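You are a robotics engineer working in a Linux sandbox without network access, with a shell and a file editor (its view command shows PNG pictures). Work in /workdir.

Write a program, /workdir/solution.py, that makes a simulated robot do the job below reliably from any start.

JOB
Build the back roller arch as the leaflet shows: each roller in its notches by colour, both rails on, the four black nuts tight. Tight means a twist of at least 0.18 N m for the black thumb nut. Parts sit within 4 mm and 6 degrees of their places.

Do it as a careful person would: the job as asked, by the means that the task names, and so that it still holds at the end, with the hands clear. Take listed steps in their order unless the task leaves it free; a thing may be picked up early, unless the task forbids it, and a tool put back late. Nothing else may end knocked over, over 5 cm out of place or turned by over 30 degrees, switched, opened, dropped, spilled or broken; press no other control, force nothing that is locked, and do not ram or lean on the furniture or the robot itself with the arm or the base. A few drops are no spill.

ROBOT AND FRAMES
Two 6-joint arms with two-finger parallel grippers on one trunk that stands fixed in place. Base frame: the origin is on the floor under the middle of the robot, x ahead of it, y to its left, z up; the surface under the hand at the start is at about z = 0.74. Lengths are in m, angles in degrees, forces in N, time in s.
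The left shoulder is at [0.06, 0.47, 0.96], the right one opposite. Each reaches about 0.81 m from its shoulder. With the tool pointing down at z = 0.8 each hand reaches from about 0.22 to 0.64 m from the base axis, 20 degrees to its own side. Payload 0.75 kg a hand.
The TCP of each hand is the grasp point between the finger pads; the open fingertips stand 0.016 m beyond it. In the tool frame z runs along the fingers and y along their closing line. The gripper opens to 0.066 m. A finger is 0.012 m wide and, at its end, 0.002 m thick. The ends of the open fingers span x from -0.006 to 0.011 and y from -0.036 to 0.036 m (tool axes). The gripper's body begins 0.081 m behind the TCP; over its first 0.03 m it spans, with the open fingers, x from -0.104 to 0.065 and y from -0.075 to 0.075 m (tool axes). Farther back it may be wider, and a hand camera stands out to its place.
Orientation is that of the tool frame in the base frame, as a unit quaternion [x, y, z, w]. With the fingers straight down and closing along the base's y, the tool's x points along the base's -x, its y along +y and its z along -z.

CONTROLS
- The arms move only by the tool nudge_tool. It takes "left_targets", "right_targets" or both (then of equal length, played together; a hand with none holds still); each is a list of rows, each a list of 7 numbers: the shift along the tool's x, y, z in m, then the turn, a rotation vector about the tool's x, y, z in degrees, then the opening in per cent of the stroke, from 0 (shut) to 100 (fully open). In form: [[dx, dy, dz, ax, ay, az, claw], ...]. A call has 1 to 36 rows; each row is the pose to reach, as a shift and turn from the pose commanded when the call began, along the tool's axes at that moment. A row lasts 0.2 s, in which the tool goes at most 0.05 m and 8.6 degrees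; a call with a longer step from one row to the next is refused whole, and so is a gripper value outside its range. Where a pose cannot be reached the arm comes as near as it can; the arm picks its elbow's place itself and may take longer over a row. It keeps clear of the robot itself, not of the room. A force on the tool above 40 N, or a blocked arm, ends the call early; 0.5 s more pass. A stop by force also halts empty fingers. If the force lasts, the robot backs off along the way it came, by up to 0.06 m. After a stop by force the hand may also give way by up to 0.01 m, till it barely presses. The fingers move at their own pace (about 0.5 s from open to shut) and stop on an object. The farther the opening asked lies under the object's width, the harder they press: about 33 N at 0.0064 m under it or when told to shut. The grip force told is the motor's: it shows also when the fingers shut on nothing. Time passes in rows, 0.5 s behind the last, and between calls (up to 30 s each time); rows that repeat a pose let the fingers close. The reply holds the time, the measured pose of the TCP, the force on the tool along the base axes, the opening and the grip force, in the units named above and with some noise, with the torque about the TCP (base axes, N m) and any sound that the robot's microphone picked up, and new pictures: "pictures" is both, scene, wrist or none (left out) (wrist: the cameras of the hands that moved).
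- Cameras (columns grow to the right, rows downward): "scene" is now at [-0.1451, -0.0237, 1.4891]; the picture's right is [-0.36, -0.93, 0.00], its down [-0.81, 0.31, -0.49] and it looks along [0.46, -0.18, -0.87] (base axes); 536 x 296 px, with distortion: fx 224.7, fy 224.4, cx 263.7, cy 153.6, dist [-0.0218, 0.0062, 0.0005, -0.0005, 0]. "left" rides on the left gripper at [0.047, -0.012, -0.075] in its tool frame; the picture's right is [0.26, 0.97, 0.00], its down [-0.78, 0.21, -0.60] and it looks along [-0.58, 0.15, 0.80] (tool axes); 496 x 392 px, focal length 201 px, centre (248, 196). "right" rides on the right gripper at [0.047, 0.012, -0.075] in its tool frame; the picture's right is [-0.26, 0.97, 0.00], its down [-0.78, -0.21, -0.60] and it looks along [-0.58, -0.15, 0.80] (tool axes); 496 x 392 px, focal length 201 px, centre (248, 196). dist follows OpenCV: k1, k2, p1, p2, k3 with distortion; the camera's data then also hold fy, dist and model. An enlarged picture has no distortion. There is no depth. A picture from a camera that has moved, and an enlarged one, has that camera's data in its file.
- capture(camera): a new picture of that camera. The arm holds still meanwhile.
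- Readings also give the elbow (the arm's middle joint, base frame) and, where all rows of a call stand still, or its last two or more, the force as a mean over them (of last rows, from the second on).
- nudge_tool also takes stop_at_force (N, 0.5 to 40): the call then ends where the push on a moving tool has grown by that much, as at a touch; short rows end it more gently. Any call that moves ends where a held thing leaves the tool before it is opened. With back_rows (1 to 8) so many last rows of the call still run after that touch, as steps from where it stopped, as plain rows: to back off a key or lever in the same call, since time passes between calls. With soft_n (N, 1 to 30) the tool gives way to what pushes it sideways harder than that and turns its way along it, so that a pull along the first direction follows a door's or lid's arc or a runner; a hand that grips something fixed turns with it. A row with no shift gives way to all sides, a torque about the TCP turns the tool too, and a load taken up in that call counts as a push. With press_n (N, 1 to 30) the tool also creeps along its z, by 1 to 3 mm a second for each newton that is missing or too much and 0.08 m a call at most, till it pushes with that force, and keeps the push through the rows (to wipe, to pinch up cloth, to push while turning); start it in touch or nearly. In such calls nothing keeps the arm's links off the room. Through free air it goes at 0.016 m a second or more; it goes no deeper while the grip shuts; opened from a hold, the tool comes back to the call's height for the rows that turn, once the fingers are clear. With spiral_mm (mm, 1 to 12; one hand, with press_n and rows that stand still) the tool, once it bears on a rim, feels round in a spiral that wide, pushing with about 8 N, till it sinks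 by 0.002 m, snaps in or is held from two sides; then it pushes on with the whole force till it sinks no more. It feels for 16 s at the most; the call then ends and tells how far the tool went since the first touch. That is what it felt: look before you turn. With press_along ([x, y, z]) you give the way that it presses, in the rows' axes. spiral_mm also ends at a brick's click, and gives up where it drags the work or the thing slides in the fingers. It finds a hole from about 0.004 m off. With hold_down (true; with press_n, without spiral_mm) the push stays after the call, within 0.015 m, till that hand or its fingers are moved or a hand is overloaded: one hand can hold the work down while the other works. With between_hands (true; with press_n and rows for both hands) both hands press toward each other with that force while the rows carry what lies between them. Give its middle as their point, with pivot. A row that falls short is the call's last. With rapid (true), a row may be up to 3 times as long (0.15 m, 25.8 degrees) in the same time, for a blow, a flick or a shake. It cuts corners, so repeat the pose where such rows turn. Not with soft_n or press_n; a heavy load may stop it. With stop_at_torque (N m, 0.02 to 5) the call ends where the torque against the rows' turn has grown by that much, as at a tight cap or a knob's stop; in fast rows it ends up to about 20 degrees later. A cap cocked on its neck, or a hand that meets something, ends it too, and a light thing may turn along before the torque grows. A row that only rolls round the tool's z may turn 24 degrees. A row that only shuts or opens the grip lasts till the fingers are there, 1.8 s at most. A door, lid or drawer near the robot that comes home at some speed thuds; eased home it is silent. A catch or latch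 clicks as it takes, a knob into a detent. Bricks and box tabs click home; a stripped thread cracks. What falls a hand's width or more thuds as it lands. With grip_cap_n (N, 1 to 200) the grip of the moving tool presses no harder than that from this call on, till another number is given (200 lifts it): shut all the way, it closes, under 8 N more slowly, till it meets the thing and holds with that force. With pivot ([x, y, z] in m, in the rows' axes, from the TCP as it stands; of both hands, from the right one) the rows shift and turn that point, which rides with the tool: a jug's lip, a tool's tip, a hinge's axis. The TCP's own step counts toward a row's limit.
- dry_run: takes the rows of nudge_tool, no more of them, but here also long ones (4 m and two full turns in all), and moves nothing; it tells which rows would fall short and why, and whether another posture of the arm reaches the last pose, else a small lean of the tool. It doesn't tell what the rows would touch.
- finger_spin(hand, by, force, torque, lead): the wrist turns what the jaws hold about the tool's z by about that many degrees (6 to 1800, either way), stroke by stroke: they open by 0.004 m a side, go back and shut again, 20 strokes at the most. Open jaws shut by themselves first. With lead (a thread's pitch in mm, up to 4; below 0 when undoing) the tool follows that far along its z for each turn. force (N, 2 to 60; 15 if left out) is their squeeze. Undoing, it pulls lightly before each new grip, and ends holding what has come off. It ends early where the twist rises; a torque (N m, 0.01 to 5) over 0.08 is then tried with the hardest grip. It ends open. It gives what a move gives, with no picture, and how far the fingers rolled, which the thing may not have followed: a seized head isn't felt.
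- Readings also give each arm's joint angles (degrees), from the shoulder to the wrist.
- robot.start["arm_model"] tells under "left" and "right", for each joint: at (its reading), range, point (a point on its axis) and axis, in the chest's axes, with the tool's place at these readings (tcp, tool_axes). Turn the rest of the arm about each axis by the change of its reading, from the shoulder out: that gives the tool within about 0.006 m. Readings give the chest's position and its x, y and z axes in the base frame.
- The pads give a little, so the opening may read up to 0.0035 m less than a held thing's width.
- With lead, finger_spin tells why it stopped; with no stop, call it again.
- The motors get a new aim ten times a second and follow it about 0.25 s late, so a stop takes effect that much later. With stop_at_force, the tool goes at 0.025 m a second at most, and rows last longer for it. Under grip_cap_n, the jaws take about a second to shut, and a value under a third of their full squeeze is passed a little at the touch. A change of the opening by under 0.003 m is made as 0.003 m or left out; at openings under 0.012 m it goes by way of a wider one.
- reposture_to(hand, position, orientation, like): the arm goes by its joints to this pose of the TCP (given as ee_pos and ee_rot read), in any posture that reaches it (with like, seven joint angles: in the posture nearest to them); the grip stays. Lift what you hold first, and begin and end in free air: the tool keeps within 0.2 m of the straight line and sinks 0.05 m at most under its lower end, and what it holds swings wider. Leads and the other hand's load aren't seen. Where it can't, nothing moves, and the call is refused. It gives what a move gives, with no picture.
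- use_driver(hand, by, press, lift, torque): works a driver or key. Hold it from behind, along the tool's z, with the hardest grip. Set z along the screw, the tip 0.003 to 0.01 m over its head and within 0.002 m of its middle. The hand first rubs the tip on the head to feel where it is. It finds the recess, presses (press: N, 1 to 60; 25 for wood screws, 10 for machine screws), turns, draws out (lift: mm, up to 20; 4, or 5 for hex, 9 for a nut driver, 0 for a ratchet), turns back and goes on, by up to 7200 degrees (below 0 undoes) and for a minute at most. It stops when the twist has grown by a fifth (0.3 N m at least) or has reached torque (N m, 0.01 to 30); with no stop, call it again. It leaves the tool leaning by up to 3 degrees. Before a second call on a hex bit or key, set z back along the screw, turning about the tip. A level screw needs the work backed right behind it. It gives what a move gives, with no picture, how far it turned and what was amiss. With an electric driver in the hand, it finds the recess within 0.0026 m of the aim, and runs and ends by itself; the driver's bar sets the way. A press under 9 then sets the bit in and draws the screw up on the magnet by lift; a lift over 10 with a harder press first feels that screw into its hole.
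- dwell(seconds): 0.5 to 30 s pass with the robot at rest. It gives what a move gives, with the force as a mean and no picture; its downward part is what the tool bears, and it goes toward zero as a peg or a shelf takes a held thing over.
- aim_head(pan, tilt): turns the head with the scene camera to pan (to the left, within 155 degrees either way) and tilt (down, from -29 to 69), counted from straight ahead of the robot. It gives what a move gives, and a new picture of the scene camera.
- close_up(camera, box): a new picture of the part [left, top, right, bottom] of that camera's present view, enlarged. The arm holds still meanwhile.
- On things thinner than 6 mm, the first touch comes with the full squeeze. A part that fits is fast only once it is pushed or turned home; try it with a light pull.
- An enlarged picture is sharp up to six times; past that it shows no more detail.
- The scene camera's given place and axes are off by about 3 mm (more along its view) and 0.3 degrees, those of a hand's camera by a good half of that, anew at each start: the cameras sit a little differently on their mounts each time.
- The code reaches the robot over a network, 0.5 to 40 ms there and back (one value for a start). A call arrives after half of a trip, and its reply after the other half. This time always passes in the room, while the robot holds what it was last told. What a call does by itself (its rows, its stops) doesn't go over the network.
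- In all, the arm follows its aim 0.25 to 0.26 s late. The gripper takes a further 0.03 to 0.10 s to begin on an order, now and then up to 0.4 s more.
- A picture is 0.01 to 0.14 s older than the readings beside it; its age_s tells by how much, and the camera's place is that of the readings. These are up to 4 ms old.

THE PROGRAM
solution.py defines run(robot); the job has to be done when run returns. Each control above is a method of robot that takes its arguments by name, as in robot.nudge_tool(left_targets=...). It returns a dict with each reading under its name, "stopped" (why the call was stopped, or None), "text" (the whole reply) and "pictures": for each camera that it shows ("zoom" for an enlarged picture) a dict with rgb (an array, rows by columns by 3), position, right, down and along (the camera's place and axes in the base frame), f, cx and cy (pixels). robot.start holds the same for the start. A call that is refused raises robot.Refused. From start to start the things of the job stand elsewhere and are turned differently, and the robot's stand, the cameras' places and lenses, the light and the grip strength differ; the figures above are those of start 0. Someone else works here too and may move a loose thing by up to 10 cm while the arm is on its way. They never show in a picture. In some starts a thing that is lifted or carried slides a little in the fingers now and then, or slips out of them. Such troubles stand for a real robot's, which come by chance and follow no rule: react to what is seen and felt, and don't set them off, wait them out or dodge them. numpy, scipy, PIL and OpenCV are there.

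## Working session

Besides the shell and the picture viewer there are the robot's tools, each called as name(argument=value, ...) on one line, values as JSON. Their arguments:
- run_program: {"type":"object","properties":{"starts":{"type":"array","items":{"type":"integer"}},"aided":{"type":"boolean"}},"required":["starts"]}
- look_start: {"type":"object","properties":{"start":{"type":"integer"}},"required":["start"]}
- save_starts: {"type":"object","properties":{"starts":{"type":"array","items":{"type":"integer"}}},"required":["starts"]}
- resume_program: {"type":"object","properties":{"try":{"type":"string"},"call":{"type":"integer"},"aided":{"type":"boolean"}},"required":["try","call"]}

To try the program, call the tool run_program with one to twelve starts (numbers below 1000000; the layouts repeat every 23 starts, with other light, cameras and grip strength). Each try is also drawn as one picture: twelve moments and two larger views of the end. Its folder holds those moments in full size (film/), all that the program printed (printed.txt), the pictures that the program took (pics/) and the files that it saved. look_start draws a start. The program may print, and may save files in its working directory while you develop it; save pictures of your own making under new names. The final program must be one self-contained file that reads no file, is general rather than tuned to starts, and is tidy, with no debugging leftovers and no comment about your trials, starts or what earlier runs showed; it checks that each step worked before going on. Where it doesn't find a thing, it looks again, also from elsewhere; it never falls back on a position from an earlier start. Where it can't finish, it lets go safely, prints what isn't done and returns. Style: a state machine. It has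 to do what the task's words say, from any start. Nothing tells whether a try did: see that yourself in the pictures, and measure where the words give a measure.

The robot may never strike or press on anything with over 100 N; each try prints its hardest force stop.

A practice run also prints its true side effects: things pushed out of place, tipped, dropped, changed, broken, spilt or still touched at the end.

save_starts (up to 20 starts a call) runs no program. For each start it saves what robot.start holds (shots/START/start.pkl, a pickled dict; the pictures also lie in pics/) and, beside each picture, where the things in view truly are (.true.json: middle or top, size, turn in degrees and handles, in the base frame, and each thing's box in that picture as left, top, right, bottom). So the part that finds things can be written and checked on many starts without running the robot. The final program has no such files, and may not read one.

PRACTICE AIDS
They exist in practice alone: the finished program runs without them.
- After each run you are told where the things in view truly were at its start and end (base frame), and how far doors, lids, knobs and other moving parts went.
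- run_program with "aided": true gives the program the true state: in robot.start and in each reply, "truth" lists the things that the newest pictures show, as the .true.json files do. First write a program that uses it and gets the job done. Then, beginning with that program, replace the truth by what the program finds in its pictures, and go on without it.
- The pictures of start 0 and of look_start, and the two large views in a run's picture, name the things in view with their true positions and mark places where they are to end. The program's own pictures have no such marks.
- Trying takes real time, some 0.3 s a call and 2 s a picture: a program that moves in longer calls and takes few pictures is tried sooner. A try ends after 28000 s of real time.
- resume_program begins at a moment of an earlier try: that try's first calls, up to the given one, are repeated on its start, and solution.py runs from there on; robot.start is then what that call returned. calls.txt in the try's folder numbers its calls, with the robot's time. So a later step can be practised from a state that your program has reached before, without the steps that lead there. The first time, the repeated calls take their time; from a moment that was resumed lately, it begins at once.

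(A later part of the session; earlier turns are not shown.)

```bash
cd /workdir/dev; cat p4_vision.py p5_arm.py
```

```text
# ---------------------------------------------------------------- pictures

def ramp(x, low, high):
    return np.clip((x - low) / (high - low), 0, 1)


# How well a pixel fits each colour, from its lightness, warmth and greenness (logarithms, against the table's).
COLOURS = {
    "wood": lambda light, warm, green: ramp(warm, 0.2, 0.4) * ramp(green, -0.025, 0.01),
    "beige": lambda light, warm, green: ramp(warm, 0.15, 0.3) * ramp(green, -0.025, 0.01) * ramp(light, -0.7, 0.1),
    "brown": lambda light, warm, green: ramp(warm, 0.12, 0.3) * ramp(green, 0.005, -0.025),
    "teal": lambda light, warm, green: ramp(warm, -0.3, -0.55),
    "black": lambda light, warm, green: ramp(light, -0.15, -0.8) * ramp(np.abs(warm + 0.1), 0.35, 0.18),
}


class View:
    """A picture without distortion and the camera that took it."""

    def __init__(self, picture, camera, hand=None):
        self.camera, self.hand, self.maps = camera, hand, {}
        self.f, self.centre = picture["f"], np.array([picture["cx"], picture["cy"]])
        rgb = picture["rgb"].astype(np.float32)
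        self.size = np.array(rgb.shape[1::-1])
        logs = np.log(cv2.GaussianBlur(rgb, (0, 0), 0.8) + 4)
        self.tones = logs @ np.float32([[1 / 3, 1, -0.5], [1 / 3, 0, 1], [1 / 3, -1, -0.5]])
        table = self.table_tone()
        self.tones -= table
        levels = 140 * np.log(cv2.GaussianBlur(rgb, (0, 0), 0.7) / float(np.exp(table[0])) + 0.4)
        grey = levels @ np.float32([0.3, 0.55, 0.15])
        self.layers = np.dstack([grey, 1.4 * (levels[..., 0] - grey), 1.4 * (levels[..., 2] - grey)])

    def project(self, points):
        return points[..., :2] / np.maximum(points[..., 2:], 1e-3) * self.f + self.centre

    def rays(self, pixels):
        return np.c_[(pixels - self.centre) / self.f, np.ones(len(pixels))]

    def on_level(self, pixels, z):
        """Where these pixels' rays meet a level plane."""
        place = self.camera.pose
        rays = self.rays(pixels) @ place[:3, :3].T
        return place[:3, 3] + rays * ((z - place[2, 3]) / np.minimum(rays[:, 2], -1e-6))[:, None]

    def shows(self, points):
        """Which points (camera axes) fall within the picture and clear of the camera's own fingers."""
        pixels = self.project(points)
        shown = (points[:, 2] > 0.02) & (pixels > 3).all(1) & (pixels < self.size - 3).all(1)
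        if self.hand:
            mount = self.camera.mean
            shown &= ~self.hand.hides(mount[:3, 3], apply(mount, points), 0.5 * MM)
        return shown

    def sample(self, image, pixels):
        at = np.clip(pixels, 0, self.size - 1).astype(int)
        return image[..., at[..., 1], at[..., 0]]

    def table_tone(self):
        pixels = RANDOM.random((2500, 2)) * self.size
        hits = self.on_level(pixels, TABLE_Z)
        likely = (np.abs(hits[:, 0] - 0.55) < 0.22) & (np.abs(hits[:, 1]) < 0.5) & self.shows(self.rays(pixels))
        tones = self.sample(self.tones.transpose(2, 0, 1), pixels[likely] if likely.sum() > 50 else pixels).T
        tint = np.abs(tones[:, 1] - 0.12)
        grey = tones[tint <= max(0.12, np.percentile(tint, 30))]
        return np.median(grey[grey[:, 0] >= np.percentile(grey[:, 0], 30)], axis=0)

    def colour(self, name):
        return COLOURS[name](*self.tones.transpose(2, 0, 1))

    def covered(self, things):
        """The pixels that the fingers or these shapes at their places take up."""
        columns, rows = (np.arange(1.5, size + 1.5, 3) for size in self.size)
        rays, place = self.rays(grid(rows, columns)[:, ::-1]), self.camera.pose
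        taken = ~self.shows(rays)
        for shape, at in things:
            taken |= shape.hides(apply(inv(at), place[:3, 3]), apply(inv(at) @ place, 2 * rays), 1.5 * MM)
        return np.kron(taken.reshape(len(rows), -1), np.ones((3, 3), bool))[:self.size[1], :self.size[0]]

    def edge_maps(self, colour):
        """For eight directions across an edge, how clear an edge lies near each pixel next to that colour."""
        near = cv2.dilate(self.colour(colour), np.ones((5, 5)))
        across, down = (cv2.Sobel(self.layers, -1, *order) / 8 for order in ((1, 0), (0, 1)))
        xx, xy, yy = (across ** 2).sum(-1), (across * down).sum(-1), (down ** 2).sum(-1)
        power = [np.sqrt(np.abs(xx * np.cos(a) ** 2 + xy * np.sin(2 * a) + yy * np.sin(a) ** 2))
                 for a in np.arange(8) * np.pi / 8]
        return np.array([cv2.GaussianBlur(np.tanh(np.maximum(power[k] - 1.5 * power[k - 4], 0) / 6) * near, (0, 0), 1.8)
                         for k in range(8)])

    def nearest_edges(self, pixels, normals, sigma):
        """How far along each normal the likeliest edge lies, and how clear it is."""
        reach = int(2.5 * sigma.max()) + 2
        steps = np.arange(-reach, reach + 0.1, 0.5)
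        at = pixels[:, None] + normals[:, None] * steps[:, None] - 0.5
        aside = (normals[:, ::-1] * (-1, 1))[:, None]
        profile = sum(cv2.remap(self.layers, np.float32(at + k * aside), None, cv2.INTER_LINEAR,
                                borderMode=cv2.BORDER_REPLICATE) for k in (-1, 0, 1)) / 3
        slope = np.linalg.norm(profile[:, 2:] - profile[:, :-2], axis=-1)
        before, here, after = slope[:, :-2], slope[:, 1:-1], slope[:, 2:]
        score = (here >= before) * (here > after) * np.tanh(here / 10) * np.exp(-0.5 * (steps[2:-2] / sigma[:, None]) ** 2)
        best = np.arange(len(score)), score.argmax(1)
        a, b, c = before[best], here[best], after[best]
        offsets = steps[2:-2][best[1]] + np.clip(0.25 * (a - c) / np.minimum(a - 2 * b + c, -1e-6), -0.5, 0.5)
        return offsets, ramp(b, 2, 9) * (score[best] > 0.02)


class Fit:
    """Fits a shape's edges to a picture, from a guess of its pose (camera axes) with a covariance."""

    def __init__(self, view, shape, colour, guess, cov, covers):
        self.view, self.guess, self.prior = view, guess, np.linalg.inv(cov)
        self.shape, self.covers = shape, covers
        self.pose, self.cov, self.quality, self.count = guess, cov, 0.0, 0
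        self.choose_edges(guess)
        pixels, normals, slopes, _, shown = self.project(guess)
        if shown.sum() < 12:
            return
        doubt = np.percentile(np.sqrt(np.einsum("nij,jk,nik->n", slopes[shown], cov, slopes[shown])), 80)
        starts = [guess]
        if doubt > 3:
            starts += self.likely_starts(colour, pixels[shown], normals[shown], slopes[shown] @ np.linalg.cholesky(cov))
        best = max((self.refine(start, min(doubt, 3.5), 5) for start in starts), key=lambda result: result[0])[1]
        self.choose_edges(best)
        _, self.pose, self.cov, self.quality, self.count = self.refine(best, 1.2, 3)
        self.tint = self.coloured(colour)

    def uncovered(self, eye, points):
        seen = np.ones(len(points), bool)
        for shape, from_own in self.covers:
            seen[seen] = ~shape.hides(apply(from_own, eye), apply(from_own, points[seen]), 0.6 * MM)
        return seen

    def coloured(self, colour):
        """How well the part's colour shows where it should."""
        spots = apply(self.pose, self.shape.spots[self.uncovered(inv(self.pose)[:3, 3], self.shape.spots)])
        pixels = self.view.project(spots[self.view.shows(spots)])
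        fits = COLOURS[colour](*self.view.sample(self.view.tones.transpose(2, 0, 1), pixels))
        return fits.mean() if len(fits) > 3 else 1.0

    def choose_edges(self, place):
        eye = inv(place)[:3, 3]
        edges = self.shape.edges(eye / MM)
        points = edges[:, :3] * MM
        seen = np.abs(self.view.project(apply(place, points)) - self.view.size / 2) < self.view.size / 2 + 25
        edges, points = edges[seen.all(1)], points[seen.all(1)]
        seen = ~self.shape.hides(eye, points, -0.45 * MM)
        seen[seen] = self.uncovered(eye, points[seen])
        self.points, self.tangents = points[seen], edges[seen, 3:]

    def project(self, place):
        """The edge points' pixels, normals, motions with the pose, and pixels to a m, and which are shown."""
        points = apply(place, self.points)
        scale = self.view.f / np.maximum(points[:, 2], 0.01)
        by_shift = (place[:2, :3] - points[:, :2, None] / np.maximum(points[:, 2:, None], 0.01) * place[2, :3])
        by_shift *= scale[:, None, None]
        slopes = np.concatenate([by_shift, np.cross(self.points[:, None], by_shift)], axis=2)
        normals = unit(np.einsum("nij,nj->ni", by_shift, self.tangents))[:, ::-1] * (-1, 1)
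        return self.view.project(points), normals, slopes, scale, self.view.shows(points)

    def likely_starts(self, colour, pixels, normals, slopes):
        """Tries many poses within the doubt against the picture's edges."""
        if colour not in self.view.maps:
            self.view.maps[colour] = self.view.edge_maps(colour)
        maps = self.view.maps[colour]
        some = RANDOM.permutation(len(pixels))[:130]
        pixels, slopes = pixels[some], slopes[some].reshape(-1, 6)
        ways = np.round(np.arctan2(normals[some, 1], normals[some, 0]) / np.pi * 8).astype(int) % 8

        def score(trials):
            at = np.clip(pixels + (trials @ slopes.T).reshape(len(trials), -1, 2), 0, self.view.size - 1).astype(int)
            return maps[ways, at[..., 1], at[..., 0]].mean(1) * np.exp(-0.012 * (trials ** 2).sum(1))

        trials = RANDOM.normal(size=(4000, 6)) * 1.3
        trials = trials[np.argsort(-score(trials))[:60]]
        fine = np.linalg.cholesky(np.linalg.inv(slopes.T @ slopes / len(pixels) / 2.5 ** 2 + 4 * np.eye(6)))
        trials, scores = climb(trials, score, fine, 10)
        kept = distinct(trials, scores, lambda a, b: np.sqrt(np.mean((slopes @ (a - b)) ** 2)) > 2.5, 3)
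        return [self.guess @ untwist(np.linalg.cholesky(np.linalg.inv(self.prior)) @ trial) for trial in kept]

    def refine(self, place, doubt, rounds):
        for done in range(rounds):
            pixels, normals, slopes, scale, shown = self.project(place)
            if shown.sum() < 12:
                return 0.0, place, self.cov, 0.0, 0
            pixels, normals, slopes, scale = pixels[shown], normals[shown], slopes[shown], scale[shown]
            noise = np.hypot(0.45, 0.2 * MM * scale)
            sigma = np.hypot(1.6 * noise, doubt * 0.6 ** done)
            offsets, clear = self.view.nearest_edges(pixels, normals, sigma)
            slopes = np.einsum("ni,nij->nj", normals, slopes)
            strayed, step = twist(inv(self.guess) @ place), np.zeros(6)
            for inner in range(4):
                misses = offsets - slopes @ step
                weights = clear / (1 + (misses / sigma * (1 + 0.4 * inner)) ** 2) / noise ** 2 * min(1, 60 / len(clear))
                information = slopes.T @ (slopes * weights[:, None]) + self.prior
                step = np.linalg.solve(information, slopes.T @ (weights * offsets) - self.prior @ strayed)
            place = place @ untwist(step)
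        quality = np.mean(clear * np.exp(-0.5 * ((offsets - slopes @ step) / (1.6 * noise)) ** 2))
        merit = quality * np.exp(-0.008 * (strayed + step) @ self.prior @ (strayed + step))
        return merit, place, np.linalg.inv(information), quality, len(clear)


def climb(trials, score, steps, rounds):
    """Improves each trial by random steps that shrink."""
    scores = score(trials)
    for done in range(rounds):
        moved = trials + RANDOM.normal(size=(6,) + trials.shape) @ steps.T * 0.87 ** done
        pool = np.concatenate([trials[None], moved])
        marks = np.vstack([scores, score(moved.reshape(-1, trials.shape[1])).reshape(6, -1)])
        best = marks.argmax(0), np.arange(len(trials))
        trials, scores = pool[best], marks[best]
    return trials, scores


def distinct(trials, scores, differ, count):
    kept = []
    for trial in trials[np.argsort(-scores)]:
        if len(kept) < count and all(differ(trial, other) for other in kept):
            kept.append(trial)
    return kept


def hunt(view, shape, fits, count, tumbled):
    """Poses at which the pixels' fits are high within the shape's outline and low round it, the likeliest first.

    A trial is x, y, a lift off the table, and yaw, roll and pitch.
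    """
    pixels = np.argwhere(fits > 0.6)[:, ::-1] + 0.5
    hits = view.on_level(pixels, shape.REST_Z + 0.01)
    pixels = pixels[(np.abs(hits[:, 0] - 0.55) < 0.3) & (np.abs(hits[:, 1]) < 0.6)]
    if len(pixels) < 10:
        return []
    to_camera, eye, smooth = inv(view.camera.pose), view.camera.pose[:3, 3], cv2.GaussianBlur(fits, (0, 0), 1)
    outmost = shape.corners[ConvexHull(shape.corners).vertices]
    skin, ways = shape.skin

    def placed(trials):
        turns = Rotation.from_euler("ZXY", trials[:, 3:]).as_matrix()
        heights = shape.REST_Z + np.abs(trials[:, 2]) + outmost[:, 2].min() - (turns[:, 2] @ outmost.T).min(1)
        return np.c_[trials[:, :2], heights], turns

    def shown(points, origins, turns):
        at = view.project(points @ (to_camera[:3, :3] @ turns).transpose(0, 2, 1) + apply(to_camera, origins)[:, None])
        return np.where(((at > 0) & (at < view.size)).all(-1), view.sample(smooth, at), 0.4)

    def score(trials):
        at = placed(trials)
        outline = np.abs(np.einsum("ni,nij->nj", unit(eye - at[0]), at[1]) @ ways.T) < 0.4
        contrast = 0.5 * shown(skin - 3 * MM * ways, *at) - 0.7 * shown(skin + 4 * MM * ways, *at)
        return 0.5 * shown(shape.spots, *at).mean(1) + (contrast * outline).sum(1) / outline.sum(1) - np.abs(trials[:, 2])

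    trials = np.zeros((24000 if tumbled else 8000, 6))
    trials[:, 3] = RANDOM.random(len(trials)) * 2 * np.pi
    if tumbled:
        tumbles = RANDOM.choice(shape.TUMBLES, len(trials)) * DEG
        trials[:, 4:] = RANDOM.normal(tumbles[:, :2], tumbles[:, 2:])
        trials[:, 2] = np.maximum(0, RANDOM.uniform(-0.1, 0.065, len(trials)))
    origins, turns = placed(trials)
    spots = origins + np.einsum("nij,nj->ni", turns, RANDOM.choice(shape.spots, len(trials)))
    trials[:, :2] = (view.on_level(RANDOM.choice(pixels, len(trials)), spots[:, 2]) - spots)[:, :2]
    trials = trials[np.argsort(-shown(shape.spots, *placed(trials)).mean(1))[:len(trials) // 4]]
    size = np.abs(shape.spots).max(0)
    turn = 0.004 / np.maximum(size, 0.02)
    steps = np.r_[0.004, 0.004, 0.004 * tumbled, turn.min(), turn[1] * tumbled, turn[0] * tumbled * (shape is not ROLLER)]
    trials = trials[np.argsort(-score(trials))]
    cells = np.round(trials[:, :2] / 0.03) @ (1, 1000)
    crowded = np.tril(cells[:1500, None] == cells[:1500]).sum(1) > (60 if tumbled else 15)
    trials, scores = climb(trials[:1500][~crowded][:300], score, np.diag(steps), 12)
    places = np.array([pose(*at) for at in zip(*placed(trials))])
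    return distinct(places[scores > 0.35], scores[scores > 0.35], shape.differs, count)

# ---------------------------------------------------------------- arms

OPEN = 0.066
PINCH = pose((0.003, 0, 0.011), (0, 0.8 * DEG, 0))  # amid the pads near their tips, in line with the wrist
CLEAR_Z = TABLE_Z + 0.135
PLAY = 0.05
STIFFNESS = np.array([1.0, 1.0, 1.0, 0.4, 0.4, 0.3]) / DEG
IN_PLANE = np.array([False, True, True, False, True, False])  # the joints that move the tool in the arm's own plane


def friction(side, q):
    """How far each aim must lead its joint to bear the weight, and how much more to move it either way."""
    lever = levers(side, q)
    load = np.array([0, lever[1] @ (0.55, 1.8, 0.35), lever[2] @ (0, 0.7, 0.7), 2.5 * lever[3, 2], lever[4, 2], 0])
    return -load * DEG, np.array([0.14, 0.19 + 0.54 * abs(load[1]), 0.38, 0.12, 0.15, 0.11]) * DEG


def eased(steps):
    """Shares of a way, with shorter steps at both ends."""
    count = int(np.ceil(steps)) + (2 if steps > 2 else 0) or 1
    sizes = np.minimum(np.minimum(np.arange(1, count + 1), np.arange(count, 0, -1)), 3)
    return np.cumsum(sizes) / sizes.sum()


def tool_pose(position, heading, pitch=0.0, roll=0.0):
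    """Pinches a point from above with the camera toward the heading; pitch and roll swing the tips ahead and left."""
    return pose(position, rot((0, 0, heading)) @ rot((roll, 0, 0)) @ rot((0, -pitch, 0)) @ DOWN) @ inv(PINCH)


class Arm:
    """One arm. Its pose is the true one, as far as the cameras have shown how it differs from the readings."""

    def __init__(self, bench, side):
        self.bench, self.belief, self.side = bench, bench.belief, side
        start, belief = bench.robot.start, bench.belief
        self.base = Body(belief, spread(1.5, 0.1), pose(shoulder(side)))
        self.mean = np.zeros(15)  # six joint offsets, six shares of play, three flexes under weight
        self.slot = belief.add(self, np.diag(np.r_[0.8, 0.8, 1, 3, 2, 3, [PLAY] * 6, [0.7] * 3] * DEG) ** 2)
        self.q = read_joints(side, start)
        self.read(start)
        mount = inv(forward(side, self.q)) @ camera_pose(start["pictures"][side])
        self.camera = Body(belief, spread(2, 0.25), mount, self)
        self.aim, self.aim_known = forward(side, self.q), False
        self.claw = OPEN
        self.drag = np.zeros(6)  # by how much the joints have been falling short in small moves

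    # where it is

    def read(self, reply):
        q = read_joints(self.side, reply)
        kept = np.exp(-np.abs(q - self.q).sum() / (25 * DEG))
        self.mean[6:12] *= kept
        play = slice(self.slot.start + 6, self.slot.start + 12)
        self.belief.fade(play, kept, np.eye(6) * (PLAY * DEG) ** 2 * (1 - kept ** 2))
        self.q, self.gap, self.torque = q, reply[self.side + "_finger_gap"], np.array(reply[self.side + "_torque"])

    def error_slopes(self, q):
        return np.hstack([np.eye(6), np.eye(6), np.diag(levers(self.side, q)[:, 2])[:, [1, 2, 4]]])

    def misplacement(self):
        return self.base.pose @ pose(-shoulder(self.side))

    def pose_at(self, q):
        return self.misplacement() @ forward(self.side, q + self.error_slopes(q) @ self.mean)

    @property
    def pose(self):
        return self.pose_at(self.q)

    def state(self):
        by_error = self.error_slopes(self.q)
        _, axes, places = chain(self.side, self.q + by_error @ self.mean)
        slopes = self.base.state()[1]
        slopes[:, self.slot] = np.vstack([np.cross(places, axes).T, axes.T]) @ by_error
        return self.pose, slopes

    def correct(self, step):
        self.mean += step

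    def joints_for(self, tool):
        """The readings at which the tool truly has this pose."""
        true = inverse(self.side, inv(self.misplacement()) @ tool)
        q = true - self.error_slopes(true) @ self.mean
        return true - self.error_slopes(q) @ self.mean

    def strain(self, *tools):
        """How near the worst of these poses is to the end of the arm's reach: 0 if well within, inf if beyond."""
        joints = np.array([self.joints_for(tool) for tool in tools])
        room = np.minimum(joints - JOINT_LOW, JOINT_HIGH - joints).min(0) / DEG
        return np.square(np.maximum(0, 1 - room / (5, 5, 24, 12, 12, 12))).sum() if room.min() > 0 else np.inf

    def bearing(self, point):
        """The heading from the shoulder to a point."""
        x, y, _ = point - shoulder(self.side)
        return np.arctan2(y, x)

    def reach(self, tool):
        q = np.clip(self.joints_for(tool), JOINT_LOW - JOINT_SLACK, JOINT_HIGH + JOINT_SLACK)
        if apart(self.pose_at(q), tool) > 0.02:
            raise Trouble("a pose is out of reach")
        return q

    # how it is driven

    def aim_for(self, q, way=0, press=0.0):
        """The aim that brings the joints to q, moving them the given ways, and presses down with the given force."""
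        sag, band = friction(self.side, q)
        load = sum(part.shape.WEIGHT for part in self.bench.parts if part.parent is self)
        lead = levers(self.side, q)[:, 2] * (press - load) / STIFFNESS
        return forward(self.side, q + sag + band * way + lead)

    def fix_aim(self):
        """Commands the present pose outright, since rows count from a command that isn't told."""
        aim = self.aim_for(self.q)
        try:
            self.bench.call("reposture_to", hand=self.side, position=aim[:3, 3].tolist(),
                            orientation=Rotation.from_matrix(aim[:3, :3]).as_quat().tolist(),
                            like=np.insert(self.q / DEG, 2, 0).tolist())
            self.aim, self.aim_known = aim, True
        except self.bench.robot.Refused as refusal:
            say('REFUSED', refusal)

    def send(self, aims, **options):
        """Plays these aims, putting in more rows where a step is too long."""
        if not self.aim_known:
            self.fix_aim()
        filled = [self.aim]
        for aim in aims:
            last = filled[-1]
            step = twist(inv(last) @ aim)
            count = int(max(np.linalg.norm(step[:3]) / 0.045, np.linalg.norm(step[3:]) / (8.3 * DEG))) + 1
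            filled += [blend(last, aim, (k + 1) / count) for k in range(count)]
        for first in range(1, len(filled), 36):
            back, self.aim = inv(self.aim), filled[first:first + 36][-1]
            rows = [[*np.round(twist(back @ aim) / [1, 1, 1, DEG, DEG, DEG], 7).tolist(), 100 * self.claw / OPEN]
                    for aim in filled[first:first + 36]]
            reply = self.bench.call("nudge_tool", pictures="none", **{self.side + "_targets": rows}, **options)
            self.aim_known &= "out of reach" not in reply["text"]
            if reply["stopped"]:
                self.aim, self.aim_known = forward(self.side, self.q), False
                raise Stopped(reply["stopped"])

    def follow(self, path, press=0.0, **options):
        """Takes the joints along a path, lets them come to rest and eases off."""
        ways = np.clip(np.diff([self.q] + list(path), axis=0) * len(path) / (0.04 * DEG), -1, 1)
        aims = [self.aim_for(q, way) for q, way in zip(path, ways)]
        self.send(aims + [self.aim_for(path[-1], way, press) for way in (ways[-1], ways[-1], 0)], **options)

    def straight(self, start, end, step):
        """Joint readings along a straight way of the tool."""
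        way = twist(inv(start) @ end)
        length = max(np.linalg.norm(way[:3]), 0.25 * np.linalg.norm(way[3:]))
        return [self.reach(blend(start, end, share)) for share in eased(length / step)]

    def swing(self, start, end, step=0.035):
        """A straight way in the joints, in which the tool goes about one step a row."""
        turn = np.abs(end - start)
        length = max(apart(forward(self.side, end), forward(self.side, start)), 0.55 * turn[:3].max(), 0.2 * turn.sum())
        return [start + (end - start) * share for share in eased(length / step)]

    def go(self, target, step=0.01, **how):
        self.follow(self.straight(self.pose, target, step), **how)

    def go_by(self, stops, step):
        legs = [leg for leg in zip([self.pose] + stops, stops) if np.abs(leg[0] - leg[1]).max() > 0.002]
        self.follow([q for leg in legs for q in self.straight(*leg, step)] or [self.q])

    def above(self, tool, z=CLEAR_Z):
        """The pose over this one at that height or more, drawn in if the arm is too short."""
        high = raised(tool, max(0, z - tool[2, 3]))
        inward = unit((shoulder(self.side) - high[:3, 3]) * (1, 1, 0))
        for drawn_in in np.arange(0, 0.08, 0.005):
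            if self.strain(shifted(high, drawn_in * inward)) < 0.6:
                return shifted(high, drawn_in * inward)
        return high

    def travel(self, target, step=0.035):
        """Goes up, across and down to the target."""
        out, over = self.above(self.pose), self.above(target)
        path = self.straight(self.pose, out, 0.02) if apart(self.pose, out) > 0.002 else [self.q]
        path += self.swing(path[-1], self.reach(over), step)
        self.follow(path + (self.straight(over, target, 0.02) if apart(over, target) > 0.002 else []))

    def settle(self, target, within, tries=4):
        """Corrects till the tool is within so many m of the target sideways (three times that in height)."""
        goal = self.reach(target)
        tool, axes, places = chain(self.side, goal)
        slopes = np.cross(axes, (tool @ PINCH)[:3, 3] - places) * (1, 1, 0.33)
        for _ in range(tries):
            miss = goal - self.q
            if np.linalg.norm(miss @ slopes) < within:
                break
            off = [np.linalg.norm(miss * group @ slopes) > 0.5 * within for group in (IN_PLANE, ~IN_PLANE)]
            ways = np.sign(miss) * np.where(IN_PLANE, *off)
            ends = np.where(ways, goal, self.q)
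            self.send([self.aim_for(ends + max(k, 0) * ways * self.drag, k * ways) for k in (-1, -1, 1, 1, 1, 0)])
            self.drag = np.clip(self.drag + 0.3 * ways * (goal - self.q), -0.05 * DEG, 0.25 * DEG)
        else:
            self.aim_known = np.linalg.norm((goal - self.q) @ slopes) < 3 * MM

    def set_claw(self, opening, rows=2, **options):
        self.claw = float(np.clip(opening, 0, OPEN))
        if not self.aim_known:
            self.fix_aim()
        self.send([self.aim] * rows, **options)
```

```bash
cd /workdir/dev; cat p6_bench.py p7b_relay.py p8_job.py
```

```text
# ---------------------------------------------------------------- the bench: parts, seats and cameras

PLAIN, SURE, GONE = 0.66, 0.5, 0.45  # qualities of a fit
ON_TABLE = {FRAME: spread((4, 4, 0.3), (0.15, 0.1, 2)), RAIL: spread((4, 4, 0.4), (1, 0.1, 2)),
            ROLLER: spread((4, 4, 2.5), (2, 0.3, 6)), NUT: spread((4, 4, 0.3), (0.5, 0.5, 1))}
ASKEW = {RAIL: spread(5, (10, 2, 2)), ROLLER: spread(7, (10, 0.3, 10)), NUT: spread(4, (12, 12, 1))}
STILL = spread((0.2, 0.2, 0), (0, 0, 0.05))
NUDGED = {FRAME: spread((4, 4, 0), (0, 0, 1.5)), RAIL: spread((6, 6, 0), (0, 0, 2)),
          ROLLER: spread((5, 5, 2), (2, 0, 6)), NUT: spread((6, 6, 0), 0)}
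IN_SEAT = {RAIL: spread((0.5, 0.5, 0.2), (0.4, 0.05, 0.15)), ROLLER: spread((0.6, 1.2, 0.7), (0.3, 0.1, 0.5)),
           NUT: spread((0.2, 0.2, 0.4), 0.3)}
LEAFLET = ("black", "teal", "beige")  # the pairs of rollers, from the top of the arch outward


Find = namedtuple("Find", "quality place cov")


class Part(Body):
    def __init__(self, belief, name, shape, colour):
        super().__init__(belief, ON_TABLE[shape])
        self.name, self.shape, self.colour = name, shape, colour
        self.found, self.home = False, None
        self.awkward, self.relays = False, 0
        self.hints = []  # where to look for it, once it is lost

    def lose(self):
        self.put(self.pose, ON_TABLE[self.shape])
        self.found, self.hints = False, [self.pose[:3, 3]] * (self.shape is not FRAME)

    @property
    def loose(self):
        return self.found and self.parent is None


class Seat:
    """A place in the frame for one part. The frame's x points to the robot's left and its y toward the robot."""

    def __init__(self, name, shape, colour, place, cost=0.0):
        self.name, self.shape, self.colour, self.place, self.cost = name, shape, colour, place, cost
        self.part, self.tried, self.done = None, False, False

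    def takes(self, part):
        return (part.shape, part.colour) == (self.shape, self.colour)


def stages():
    """The seats, grouped in the leaflet's order."""
    def at(*place):
        return pose(np.array(place) * MM)

    rollers = [[Seat(f"{side} {colour} roller", ROLLER, colour, at(k * u, 0, floor + ROLLER.AXLE))
                for side, k in SIDES.items()] for colour, (u, floor) in zip(LEAFLET, FRAME.NOTCHES)]
    walls = {"far": -FRAME.STUD[1], "near": FRAME.STUD[1]}
    rails = [Seat(f"{wall} rail", RAIL, "brown", at(0, v, FRAME.FLAT), 8 * (v > 0)) for wall, v in walls.items()]
    nuts = [Seat(f"{wall} {side} nut", NUT, "black", at(k * FRAME.STUD[0], v, FRAME.FLAT + RAIL.THICK))
            for wall, v in walls.items() for side, k in SIDES.items()]
    return rollers + [rails, nuts]


class Bench:
    """Keeps track of the arms and the parts."""

    def __init__(self, robot):
        self.robot, self.belief = robot, Belief()
        self.arms = {side: Arm(self, side) for side in SIDES}
        self.head = Body(self.belief, spread(0.01, 0.001))
        self.scene_camera = Body(self.belief, spread((3, 3, 5), 0.3), parent=self.head)
        self.frame = Part(self.belief, "frame", FRAME, "wood")
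        self.rollers = [Part(self.belief, colour + " roller", ROLLER, colour) for colour in 2 * LEAFLET[::-1]]
        self.rails = [Part(self.belief, "rail", RAIL, "brown") for _ in range(2)]
        self.nuts = [Part(self.belief, "nut", NUT, "black") for _ in range(4)]
        self.parts = [self.frame] + self.rollers + self.rails + self.nuts
        self.stages = stages()
        self.seats = sum(self.stages, [])
        self.failures = Counter()  # how often an arm and a grip have failed with a part or at a seat
        self.misfits = 0  # views in a row that have not shown the frame in its place

    def call(self, control, **arguments):
        reply = getattr(self.robot, control)(**arguments)
        if "left_ee_pos" in reply:
            for arm in self.arms.values():
                arm.read(reply)
        return reply

    def other(self, arm):
        return self.arms["left" if arm.side == "right" else "right"]

    def spares(self, seat):
        """The loose parts that suit a seat."""
        return [part for part in self.parts if part.loose and seat.takes(part)]

    def intrusion(self, points, *ignored):
        """How deep the deepest of these points lies in a known part that no hand holds."""
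        return max((part.shape.depths(apply(inv(part.pose), points)).max() for part in self.parts
                    if part.found and part not in ignored and not isinstance(part.parent, Arm)), default=-1)

    def clearance(self, points, *ignored):
        """How near these points come to the table or to a known part."""
        return min(points[:, 2].min() - TABLE_Z, -self.intrusion(points, *ignored))

    def clash(self, tool, opening, *ignored):
        """A cost for how far a hand at this pose would run into things."""
        depths = (1 * MM - self.clearance(apply(tool, fingers(opening).probes), *ignored),
                  14 * MM - self.clearance(apply(tool, GRIPPER_BODY)))
        return 0.5 * np.maximum(depths, 0).sum() / MM

    def astray(self, part):
        """Whether a loose part lies tilted or on the frame."""
        spots = np.abs(apply(inv(self.frame.pose) @ part.pose, part.shape.spots))[:, :2]
        return tilt_of(part.pose) > 12 * DEG or (spots < (FRAME.LENGTH * MM, FRAME.OUTER * MM)).all(1).any()

    # pictures

    def aim_head(self, pan, tilt=47.0):
        self.overview = self.call("aim_head", pan=float(pan), tilt=float(tilt))["pictures"]["scene"]
        self.head.mean = camera_pose(self.overview)

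    def close_up(self, name, camera, picture, point, zoom):
        """An enlarged picture round a point, given a whole picture of that camera."""
        seen = apply(inv(camera.pose), point)
        size = np.array(picture["rgb"].shape[1::-1])
        half = size / 2 / zoom
        middle = np.clip(seen[:2] / seen[2] * picture["f"] + (picture["cx"], picture["cy"]), half, size - half)
        return self.call("close_up", camera=name, box=np.r_[middle - half, middle + half].tolist())["pictures"]["zoom"]

    def scene_view(self, point, zoom):
        return View(self.close_up("scene", self.scene_camera, self.overview, point, zoom), self.scene_camera)

    def hand_view(self, arm, point=None, zoom=3):
        """A view from a hand: whole, or enlarged round a point."""
        if point is None:
            picture = self.call("capture", camera=arm.side)["pictures"][arm.side]
        else:
            picture = self.close_up(arm.side, arm.camera, self.robot.start["pictures"][arm.side], point, zoom)
        return View(picture, arm.camera, Hand(arm.gap))

    # fitting

    def fit(self, view, part):
        others = [(other.shape, other.pose) for other in self.parts if other.found and other is not part]
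        others += [(Hand(arm.gap, whole=True), arm.pose) for arm in self.arms.values() if arm.camera is not view.camera]
        return Fit(view, part.shape, part.colour, *self.belief.expect(view.camera, part),
                   [(shape, inv(place) @ part.pose) for shape, place in others])

    def observe(self, view, part):
        """Learns a part's pose from a view if it fits there. Gives the fit."""
        fit = self.fit(view, part)
        if fit.quality > SURE:
            self.belief.learn(view.camera, part, fit.pose, fit.cov)
        return fit

    def track(self, views, part, *shifts):
        """Follows a part, with all that is seated in it, taking a larger shift only if it fits clearly better.

        Gives how well it fits, or nan if it is out of sight.
        """
        group = [part] + [other for other in self.parts if other.parent is part and other.found]
        sights = list(itertools.product(views, group))
        before, tried = self.belief.snapshot(), []
        for rank, shift in enumerate(shifts):
            self.belief.restore(before)
            part.loosen(shift)
            fits = [self.observe(*sight) for sight in sights]
            counts = [min(fit.count, 120) for fit in fits]
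            if sum(counts) > 25:
                quality = np.average([fit.quality for fit in fits], weights=counts)
                tried.append((quality - 0.04 * rank, quality, self.belief.snapshot()))
                sights = [sights[k] for k in np.argsort(counts)[::-1] if counts[k]]
        _, quality, after = max(tried, key=lambda trial: trial[0], default=(0, np.nan, before))
        self.belief.restore(after if quality > SURE else before)
        return quality

    def look(self, *arms):
        """Takes views from these hands and follows the frame in them."""
        views = [self.hand_view(arm) for arm in arms]
        quality = self.follow_frame(views)
        self.misfits = 0 if quality > SURE else self.misfits + (quality < 0.8 * GONE)
        if self.misfits > 1:
            self.misfits = 0
            raise Trouble("the frame is not where it was")
        return views

    def follow_frame(self, views):
        for seat in self.seats:
            if seat.done:
                seat.part.put(self.frame.pose @ seat.place, IN_SEAT[seat.shape], self.frame)
        return self.track(views, self.frame, STILL, NUDGED[FRAME])

    # finding

    def finds(self, view, part, count, tumbled):
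        """Where a missing part fits in a view, the best first."""
        hue = {"beige": "wood"}
        alike = [(other.shape, other.pose) for other in self.parts
                 if other.found and hue.get(other.colour, other.colour) == hue.get(part.colour, part.colour)]
        finds = []
        for place in hunt(view, part.shape, np.where(view.covered(alike), 0.35, view.colour(part.colour)), count, tumbled):
            reversed_frame = part is self.frame and place[1, 0] < 0
            part.put(place @ HALF_TURN if reversed_frame else place, (ASKEW if tumbled else ON_TABLE)[part.shape])
            fit = self.fit(view, part)
            place = view.camera.pose @ fit.pose
            sunk = max(0, TABLE_Z - 3 * MM - apply(place, part.shape.corners)[:, 2].min())
            if fit.quality > SURE and fit.count > 40 and self.vacant(part.shape, place):
                finds.append(Find(fit.quality - 15 * sunk * tumbled, place, fit.cov))
        return sorted(finds, key=lambda find: -find.quality)

    def search(self, view):
        """Looks through a view for the missing parts. For those that may have tumbled it only notes hints."""
        finds = {}
        for part in self.parts:
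            if part.found or any(self.find_seated(view, seat, part) for seat in self.seats):
                continue
            tumbled = part.home is not None and part is not self.frame
            kind = part.shape, part.colour, tumbled
            if kind not in finds:
                finds[kind] = self.finds(view, part, 14 if part.shape is NUT else 8, tumbled)
            find = next((find for find in finds[kind] if self.vacant(part.shape, find.place)), None)
            if find and tumbled:
                point = find.place[:3, 3]
                part.hints = [hint for hint in part.hints if np.linalg.norm(hint - point) > 0.04] + [point]
            elif find and find.quality > PLAIN:
                part.put(find.place, ON_TABLE[part.shape])
                part.found = self.observe(view, part).quality > SURE
                part.home = part.pose if part.found else None

    def find_seated(self, view, seat, part):
        """Whether a part that was lost at a seat is in it after all."""
        if seat.part or not seat.tried or not self.frame.found or not seat.takes(part):
            return False
        doubt = spread((0, 0, 3), 0) if seat.shape is NUT else 0
        part.put(self.frame.pose @ seat.place, IN_SEAT[seat.shape] + doubt, self.frame)
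        fit = self.fit(view, part)
        if fit.quality > 0.6 and fit.count > 40:
            self.observe(view, part)
            seat.part, seat.done, part.found = part, seat.shape is not NUT, True
        return part.found

    def vacant(self, shape, place):
        """Whether a part could be there without running through a known one."""
        spots = apply(place, shape.spots)
        return not any((part.shape.depths(apply(inv(part.pose), spots)) > 0).mean() > 0.15
                       for part in self.parts if part.found)

    def confirm_seats(self, view):
        """Opens the seats again from which a roller or a rail has gone."""
        for seat in self.seats:
            if seat.done and seat.shape is not NUT:
                fit = self.fit(view, seat.part)
                if fit.count > 40 and fit.quality < GONE:
                    seat.part.lose()
                    seat.part, seat.done = None, False

    def review(self, view):
        """Confirms the parts in a view, forgets those that are gone and looks for the missing ones."""
        quality = self.follow_frame([view]) if self.frame.found else np.nan
        if quality < GONE:
            self.frame.lose()
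        elif quality > SURE and view.camera is self.scene_camera:
            self.confirm_seats(view)
        for part in self.parts[1:]:
            if part.loose and self.track([view], part, STILL, NUDGED[part.shape]) < GONE:
                part.lose()
        self.search(view)

    def park(self, arm):
        home = tool_pose((0.24, 0.44 * SIDES[arm.side], 1.05), -0.2 * SIDES[arm.side])
        if apart(arm.pose, home) > 0.05:
            arm.travel(home)

    def look_from_head(self):
        for arm in self.arms.values():
            self.park(arm)
        self.aim_head(0)
        self.review(self.scene_view((0.52, -0.03, TABLE_Z), 2.2))
        middle = self.frame.pose[1, 3] if self.frame.found else 0
        for side in SIDES.values():
            self.review(self.scene_view((0.52, middle + 0.16 * side, TABLE_Z), 3.3))

    def hover(self, point, height):
        """Brings a hand's camera over a point. Gives the arm."""
        options = []
        for arm, aside, pitch in itertools.product(self.arms.values(), (0, -70, 70, -140, 140), (0, 15, 30, 45)):
            tool = tool_pose(point, arm.bearing(point) + aside * DEG, pitch * DEG) @ pose((0.5 * height, 0, -height))
            options.append((4 * arm.strain(tool) + abs(pitch - 20) * DEG + abs(aside) / 200 + self.clash(tool, OPEN)
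                            + np.linalg.norm(point - shoulder(arm.side)), arm, tool))
        _, arm, tool = cheapest(options, "place to look from")
        self.park(self.other(arm))
        arm.claw = OPEN
        arm.travel(tool)
        return arm

    def look_from_above(self, x, y):
        self.review(self.hand_view(self.hover(np.array([x, y, TABLE_Z]), 0.19)))

    def inspect(self, part, point):
        """Looks closely for a lost part at a point, in whatever way it lies, and checks from a second side."""
        def closely():
            self.look(arm)
            return self.hand_view(arm, point, zoom) if zoom else self.hand_view(arm)

        height, zoom = {RAIL: (0.17, None), ROLLER: (0.13, 1.6), NUT: (0.11, 2.4)}[part.shape]
        point = np.r_[point[:2], min(point[2], TABLE_Z + 0.05)]
        arm = self.hover(point, height)
        view = closely()
        if any(self.find_seated(view, seat, part) for seat in self.seats):
            return
        firsts = self.finds(view, part, 14, True)[:5]
        if firsts:
            point = firsts[0].place[:3, 3]
            swings = [pose(point, way) @ pose(-point) @ arm.pose for way in grid((-0.25, 0.25), (-0.25, 0.25), [0])]
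            arm.go(min(swings, key=lambda tool: arm.strain(tool) + self.clash(tool, OPEN)), 0.02)
            view, seconds = closely(), []
            for quality, place, cov in firsts:
                part.put(place, cov + 0.1 * ASKEW[part.shape])
                seconds.append((quality + self.fit(view, part).quality, place, cov))
            _, place, cov = max(seconds, key=lambda second: second[0])
            part.put(place, cov + 0.1 * ASKEW[part.shape])
            part.found = self.observe(view, part).quality > SURE
            if part.shape is not ROLLER and tilt_of(part.pose) < 12 * DEG and part.pose[2, 3] < TABLE_Z + 0.007:
                part.put(flat(*part.pose[:2, 3], yaw_of(part.pose)), ON_TABLE[part.shape])
                self.observe(view, part)

class Relay(Skill):
    """Moves a part that lies badly to a free place, from where it can be taken as usual."""
    DETOUR = DEAREST = 60

    def rests(self, part):
        """Poses in which the part may be let go, each with a cost."""
        return [(other.home, 0) for other in self.bench.parts if other.shape is part.shape and other.home is not None]

    def spots(self, part):
        """The best few rests that are free, as seats."""
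        goals = [self.frame.pose @ seat.place for seat in self.bench.seats if seat.takes(part) and not seat.part]
        return [Seat(part.name, part.shape, part.colour, inv(self.frame.pose) @ place,
                     cost + 20 * min(apart(place, goal) for goal in goals))
                for place, cost in self.rests(part)
                if self.bench.intrusion(apply(place, part.shape.corners), part) < -5 * MM]

    def placing(self, arm, grip, seat):
        return self.handling(arm, grip, self.frame.pose @ seat.place, grip.release, *self.moved)

    def over_spot(self, height):
        return raised(aligned(self.place @ self.way.placing, self.part, self.place, self.part.shape.AXIS), height)

    def set_down(self):
        self.carry(self.over_spot(0.03))
        self.arm.go(self.over_spot(0.008))
        self.watch()
        self.arm.go(self.over_spot(0), 0.003)
        self.let_go()
        self.part.put(self.place, ON_TABLE[self.part.shape] + NUDGED[self.part.shape])
        if tilt_of(self.place) > 5 * DEG:
            self.part.lose()
        self.withdraw()

    def work(self, part):
        self.moved, part.relays = [part], part.relays + 1
        self.pick(self.plan([part], self.spots(part)).taking)
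        self.lift(0.035)
        self.set_down()


class RollerRelay(Relay):
    GRIPS = [Grip(backed(tool_pose((0, 0, 0), np.pi / 2, pitch), -0.004), abs(pitch), *RollerFit.GRIPS[0][2:])
             for pitch in np.arange(-20, 21, 10) * DEG]
    GRIPS += [Grip(tool_pose((0, k * ROLLER.BALL_AT * MM, 0), np.pi / 2, pitch), 2, *RollerFit.GRIPS[-1][2:])
              for k in (1, -1) for pitch in np.arange(-30, 41, 10) * DEG]
    GUISES = RollerFit.GUISES


class RailRelay(Relay):
    GRIPS = [Grip(tool_pose(np.array([u, 0, arc(u) + 5.5]) * MM, np.pi, pitch), abs(u) / 146, *RailFit.GRIPS[0][2:])
             for u in (-146, -73, 0, 73, 146) for pitch in np.arange(-20, 41, 10) * DEG]
    GUISES = RailFit.GUISES


class NutRelay(Relay):
    """Also rights a nut, in two goes if it lies upside down: first on its rim, then on its foot."""
    GRIPS = NutFit.GRIPS + [Grip(backed(tool_pose((0, 0, 0.008), 0, pitch), 0.002), 1, *NutFit.GRIPS[0][2:])
                            for pitch in np.r_[-175:0:10, 45:180:10] * DEG]
    GUISES = SPINS

    def rests(self, part):
        """On the bare table where the rails lay."""
        points = sorted((apply(rail.home, (u, 0, 0)) for rail in self.bench.rails for u in np.arange(-0.12, 0.17, 0.04)),
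                        key=lambda point: np.linalg.norm(point - part.pose[:3, 3]))[:8]
        turns = [(np.eye(3), 0)]
        if tilt_of(part.pose) > 60 * DEG:
            points = points[::2]
            turns += [(rot((0, 0, yaw)) @ rot((0, tilt * DEG, 0)), cost) for yaw in np.arange(0, 360, 45) * DEG
                      for tilt, cost in ((25, 3), (90, 12), (100, 13))]
        places = [(pose(point, turn), cost) for point in points for turn, cost in turns]
        return [(raised(place, TABLE_Z - apply(place, NUT.corners)[:, 2].min()), cost) for place, cost in places]


# ---------------------------------------------------------------- the job

class Job:
    """A state machine: each state does its work and gives the next state."""
    FITS = {ROLLER: RollerFit, RAIL: RailFit, NUT: NutFit}
    RELAYS = {ROLLER: RollerRelay, RAIL: RailRelay, NUT: NutRelay}
    PATIENCE = 9  # troubles and detours since a seat was last filled

    def __init__(self, robot):
        self.robot, self.bench = robot, Bench(robot)
        self.skill, self.setbacks, self.most_done = None, 0, 0
        self.shifts = self.draws = 0

    def run(self):
        state = self.survey
        while state:
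            try:
                state = state()
            except (Trouble, self.robot.Refused) as trouble:
                print("Trouble:", trouble)
                self.setbacks += 1
                state = self.recover if self.setbacks < self.PATIENCE + 3 else self.report

    def open_seats(self):
        """The unfinished seats of the first unfinished stage."""
        return next(filter(None, ([seat for seat in stage if not seat.done] for stage in self.bench.stages)), [])

    def lacking(self):
        """Whether something is still to be found for the next step."""
        seats = [seat for seat in self.open_seats() if not seat.part]
        return not self.bench.frame.found or bool(seats) and len(self.bench.spares(seats[0])) < len(seats)

    def strays(self):
        return [part for part in self.bench.parts[1:] if part.loose and (part.awkward or self.bench.astray(part))]

    def survey(self):
        self.bench.look_from_head()
        return self.search

    def search(self):
        """Follows up the hints, and looks over the table with the hands while something is lacking."""
        bench = self.bench
        middle = bench.frame.pose[1, 3] if bench.frame.found else 0
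        spots = [(x, middle + aside) for aside in (-0.25, 0, 0.25) for x in (0.42, 0.64)]
        while True:
            for part in bench.parts:
                while part.hints and not part.found:
                    bench.inspect(part, part.hints.pop())
            if not spots or not self.lacking():
                break
            bench.look_from_above(*spots.pop())
        if not bench.frame.found:
            raise Trouble("the frame is not to be seen")
        return self.decide

    def decide(self):
        bench, seats = self.bench, self.open_seats()
        done = sum(seat.done for seat in bench.seats)
        if done > self.most_done:
            self.most_done, self.setbacks = done, 0
        if not seats or self.setbacks >= self.PATIENCE:
            return self.finish
        if self.strays():
            return self.relay
        if not done and self.shifts < 3 and FrameShift(bench).best_place() is not None:
            return self.shift_frame
        if seats[0].shape is RAIL and self.draws < 4 and max(map(EndDraw(bench).wanted, bench.arms.values())) > 0.012:
            return self.draw_end
        return self.assemble

    def relay(self):
        part = self.strays()[0]
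        self.skill = self.RELAYS[part.shape](self.bench)
        self.skill.work(part)
        self.setbacks += 1
        return self.decide if part.found else self.survey

    def shift_frame(self):
        self.shifts += 1
        self.skill = FrameShift(self.bench)
        self.skill.work()
        return self.decide

    def draw_end(self):
        self.draws += 1
        self.skill = EndDraw(self.bench)
        self.skill.work()
        return self.decide

    def assemble(self):
        seats = self.open_seats()
        self.skill = self.FITS[seats[0].shape](self.bench)
        self.skill.work(seats)
        return self.survey if self.lacking() or seats[0].shape not in [seat.shape for seat in self.open_seats()] else self.decide

    def recover(self):
        if self.skill:
            self.skill.abandon()
        for arm in self.bench.arms.values():
            for part in self.bench.parts:
                if part.parent is arm:
                    part.lose()
            if arm.claw == 0:
                arm.set_claw(arm.gap + 0.012)
                arm.go(backed(arm.pose, 0.02))
        return self.survey if self.setbacks < self.PATIENCE else self.finish

    def finish(self):
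        for arm in self.bench.arms.values():
            self.bench.park(arm)
        return self.report

    def report(self):
        undone = [seat.name for seat in self.bench.seats if not seat.done]
        print("Not done: " + ", ".join(undone) if undone else "The arch is built.")


def run(robot):
    Job(robot).run()
```

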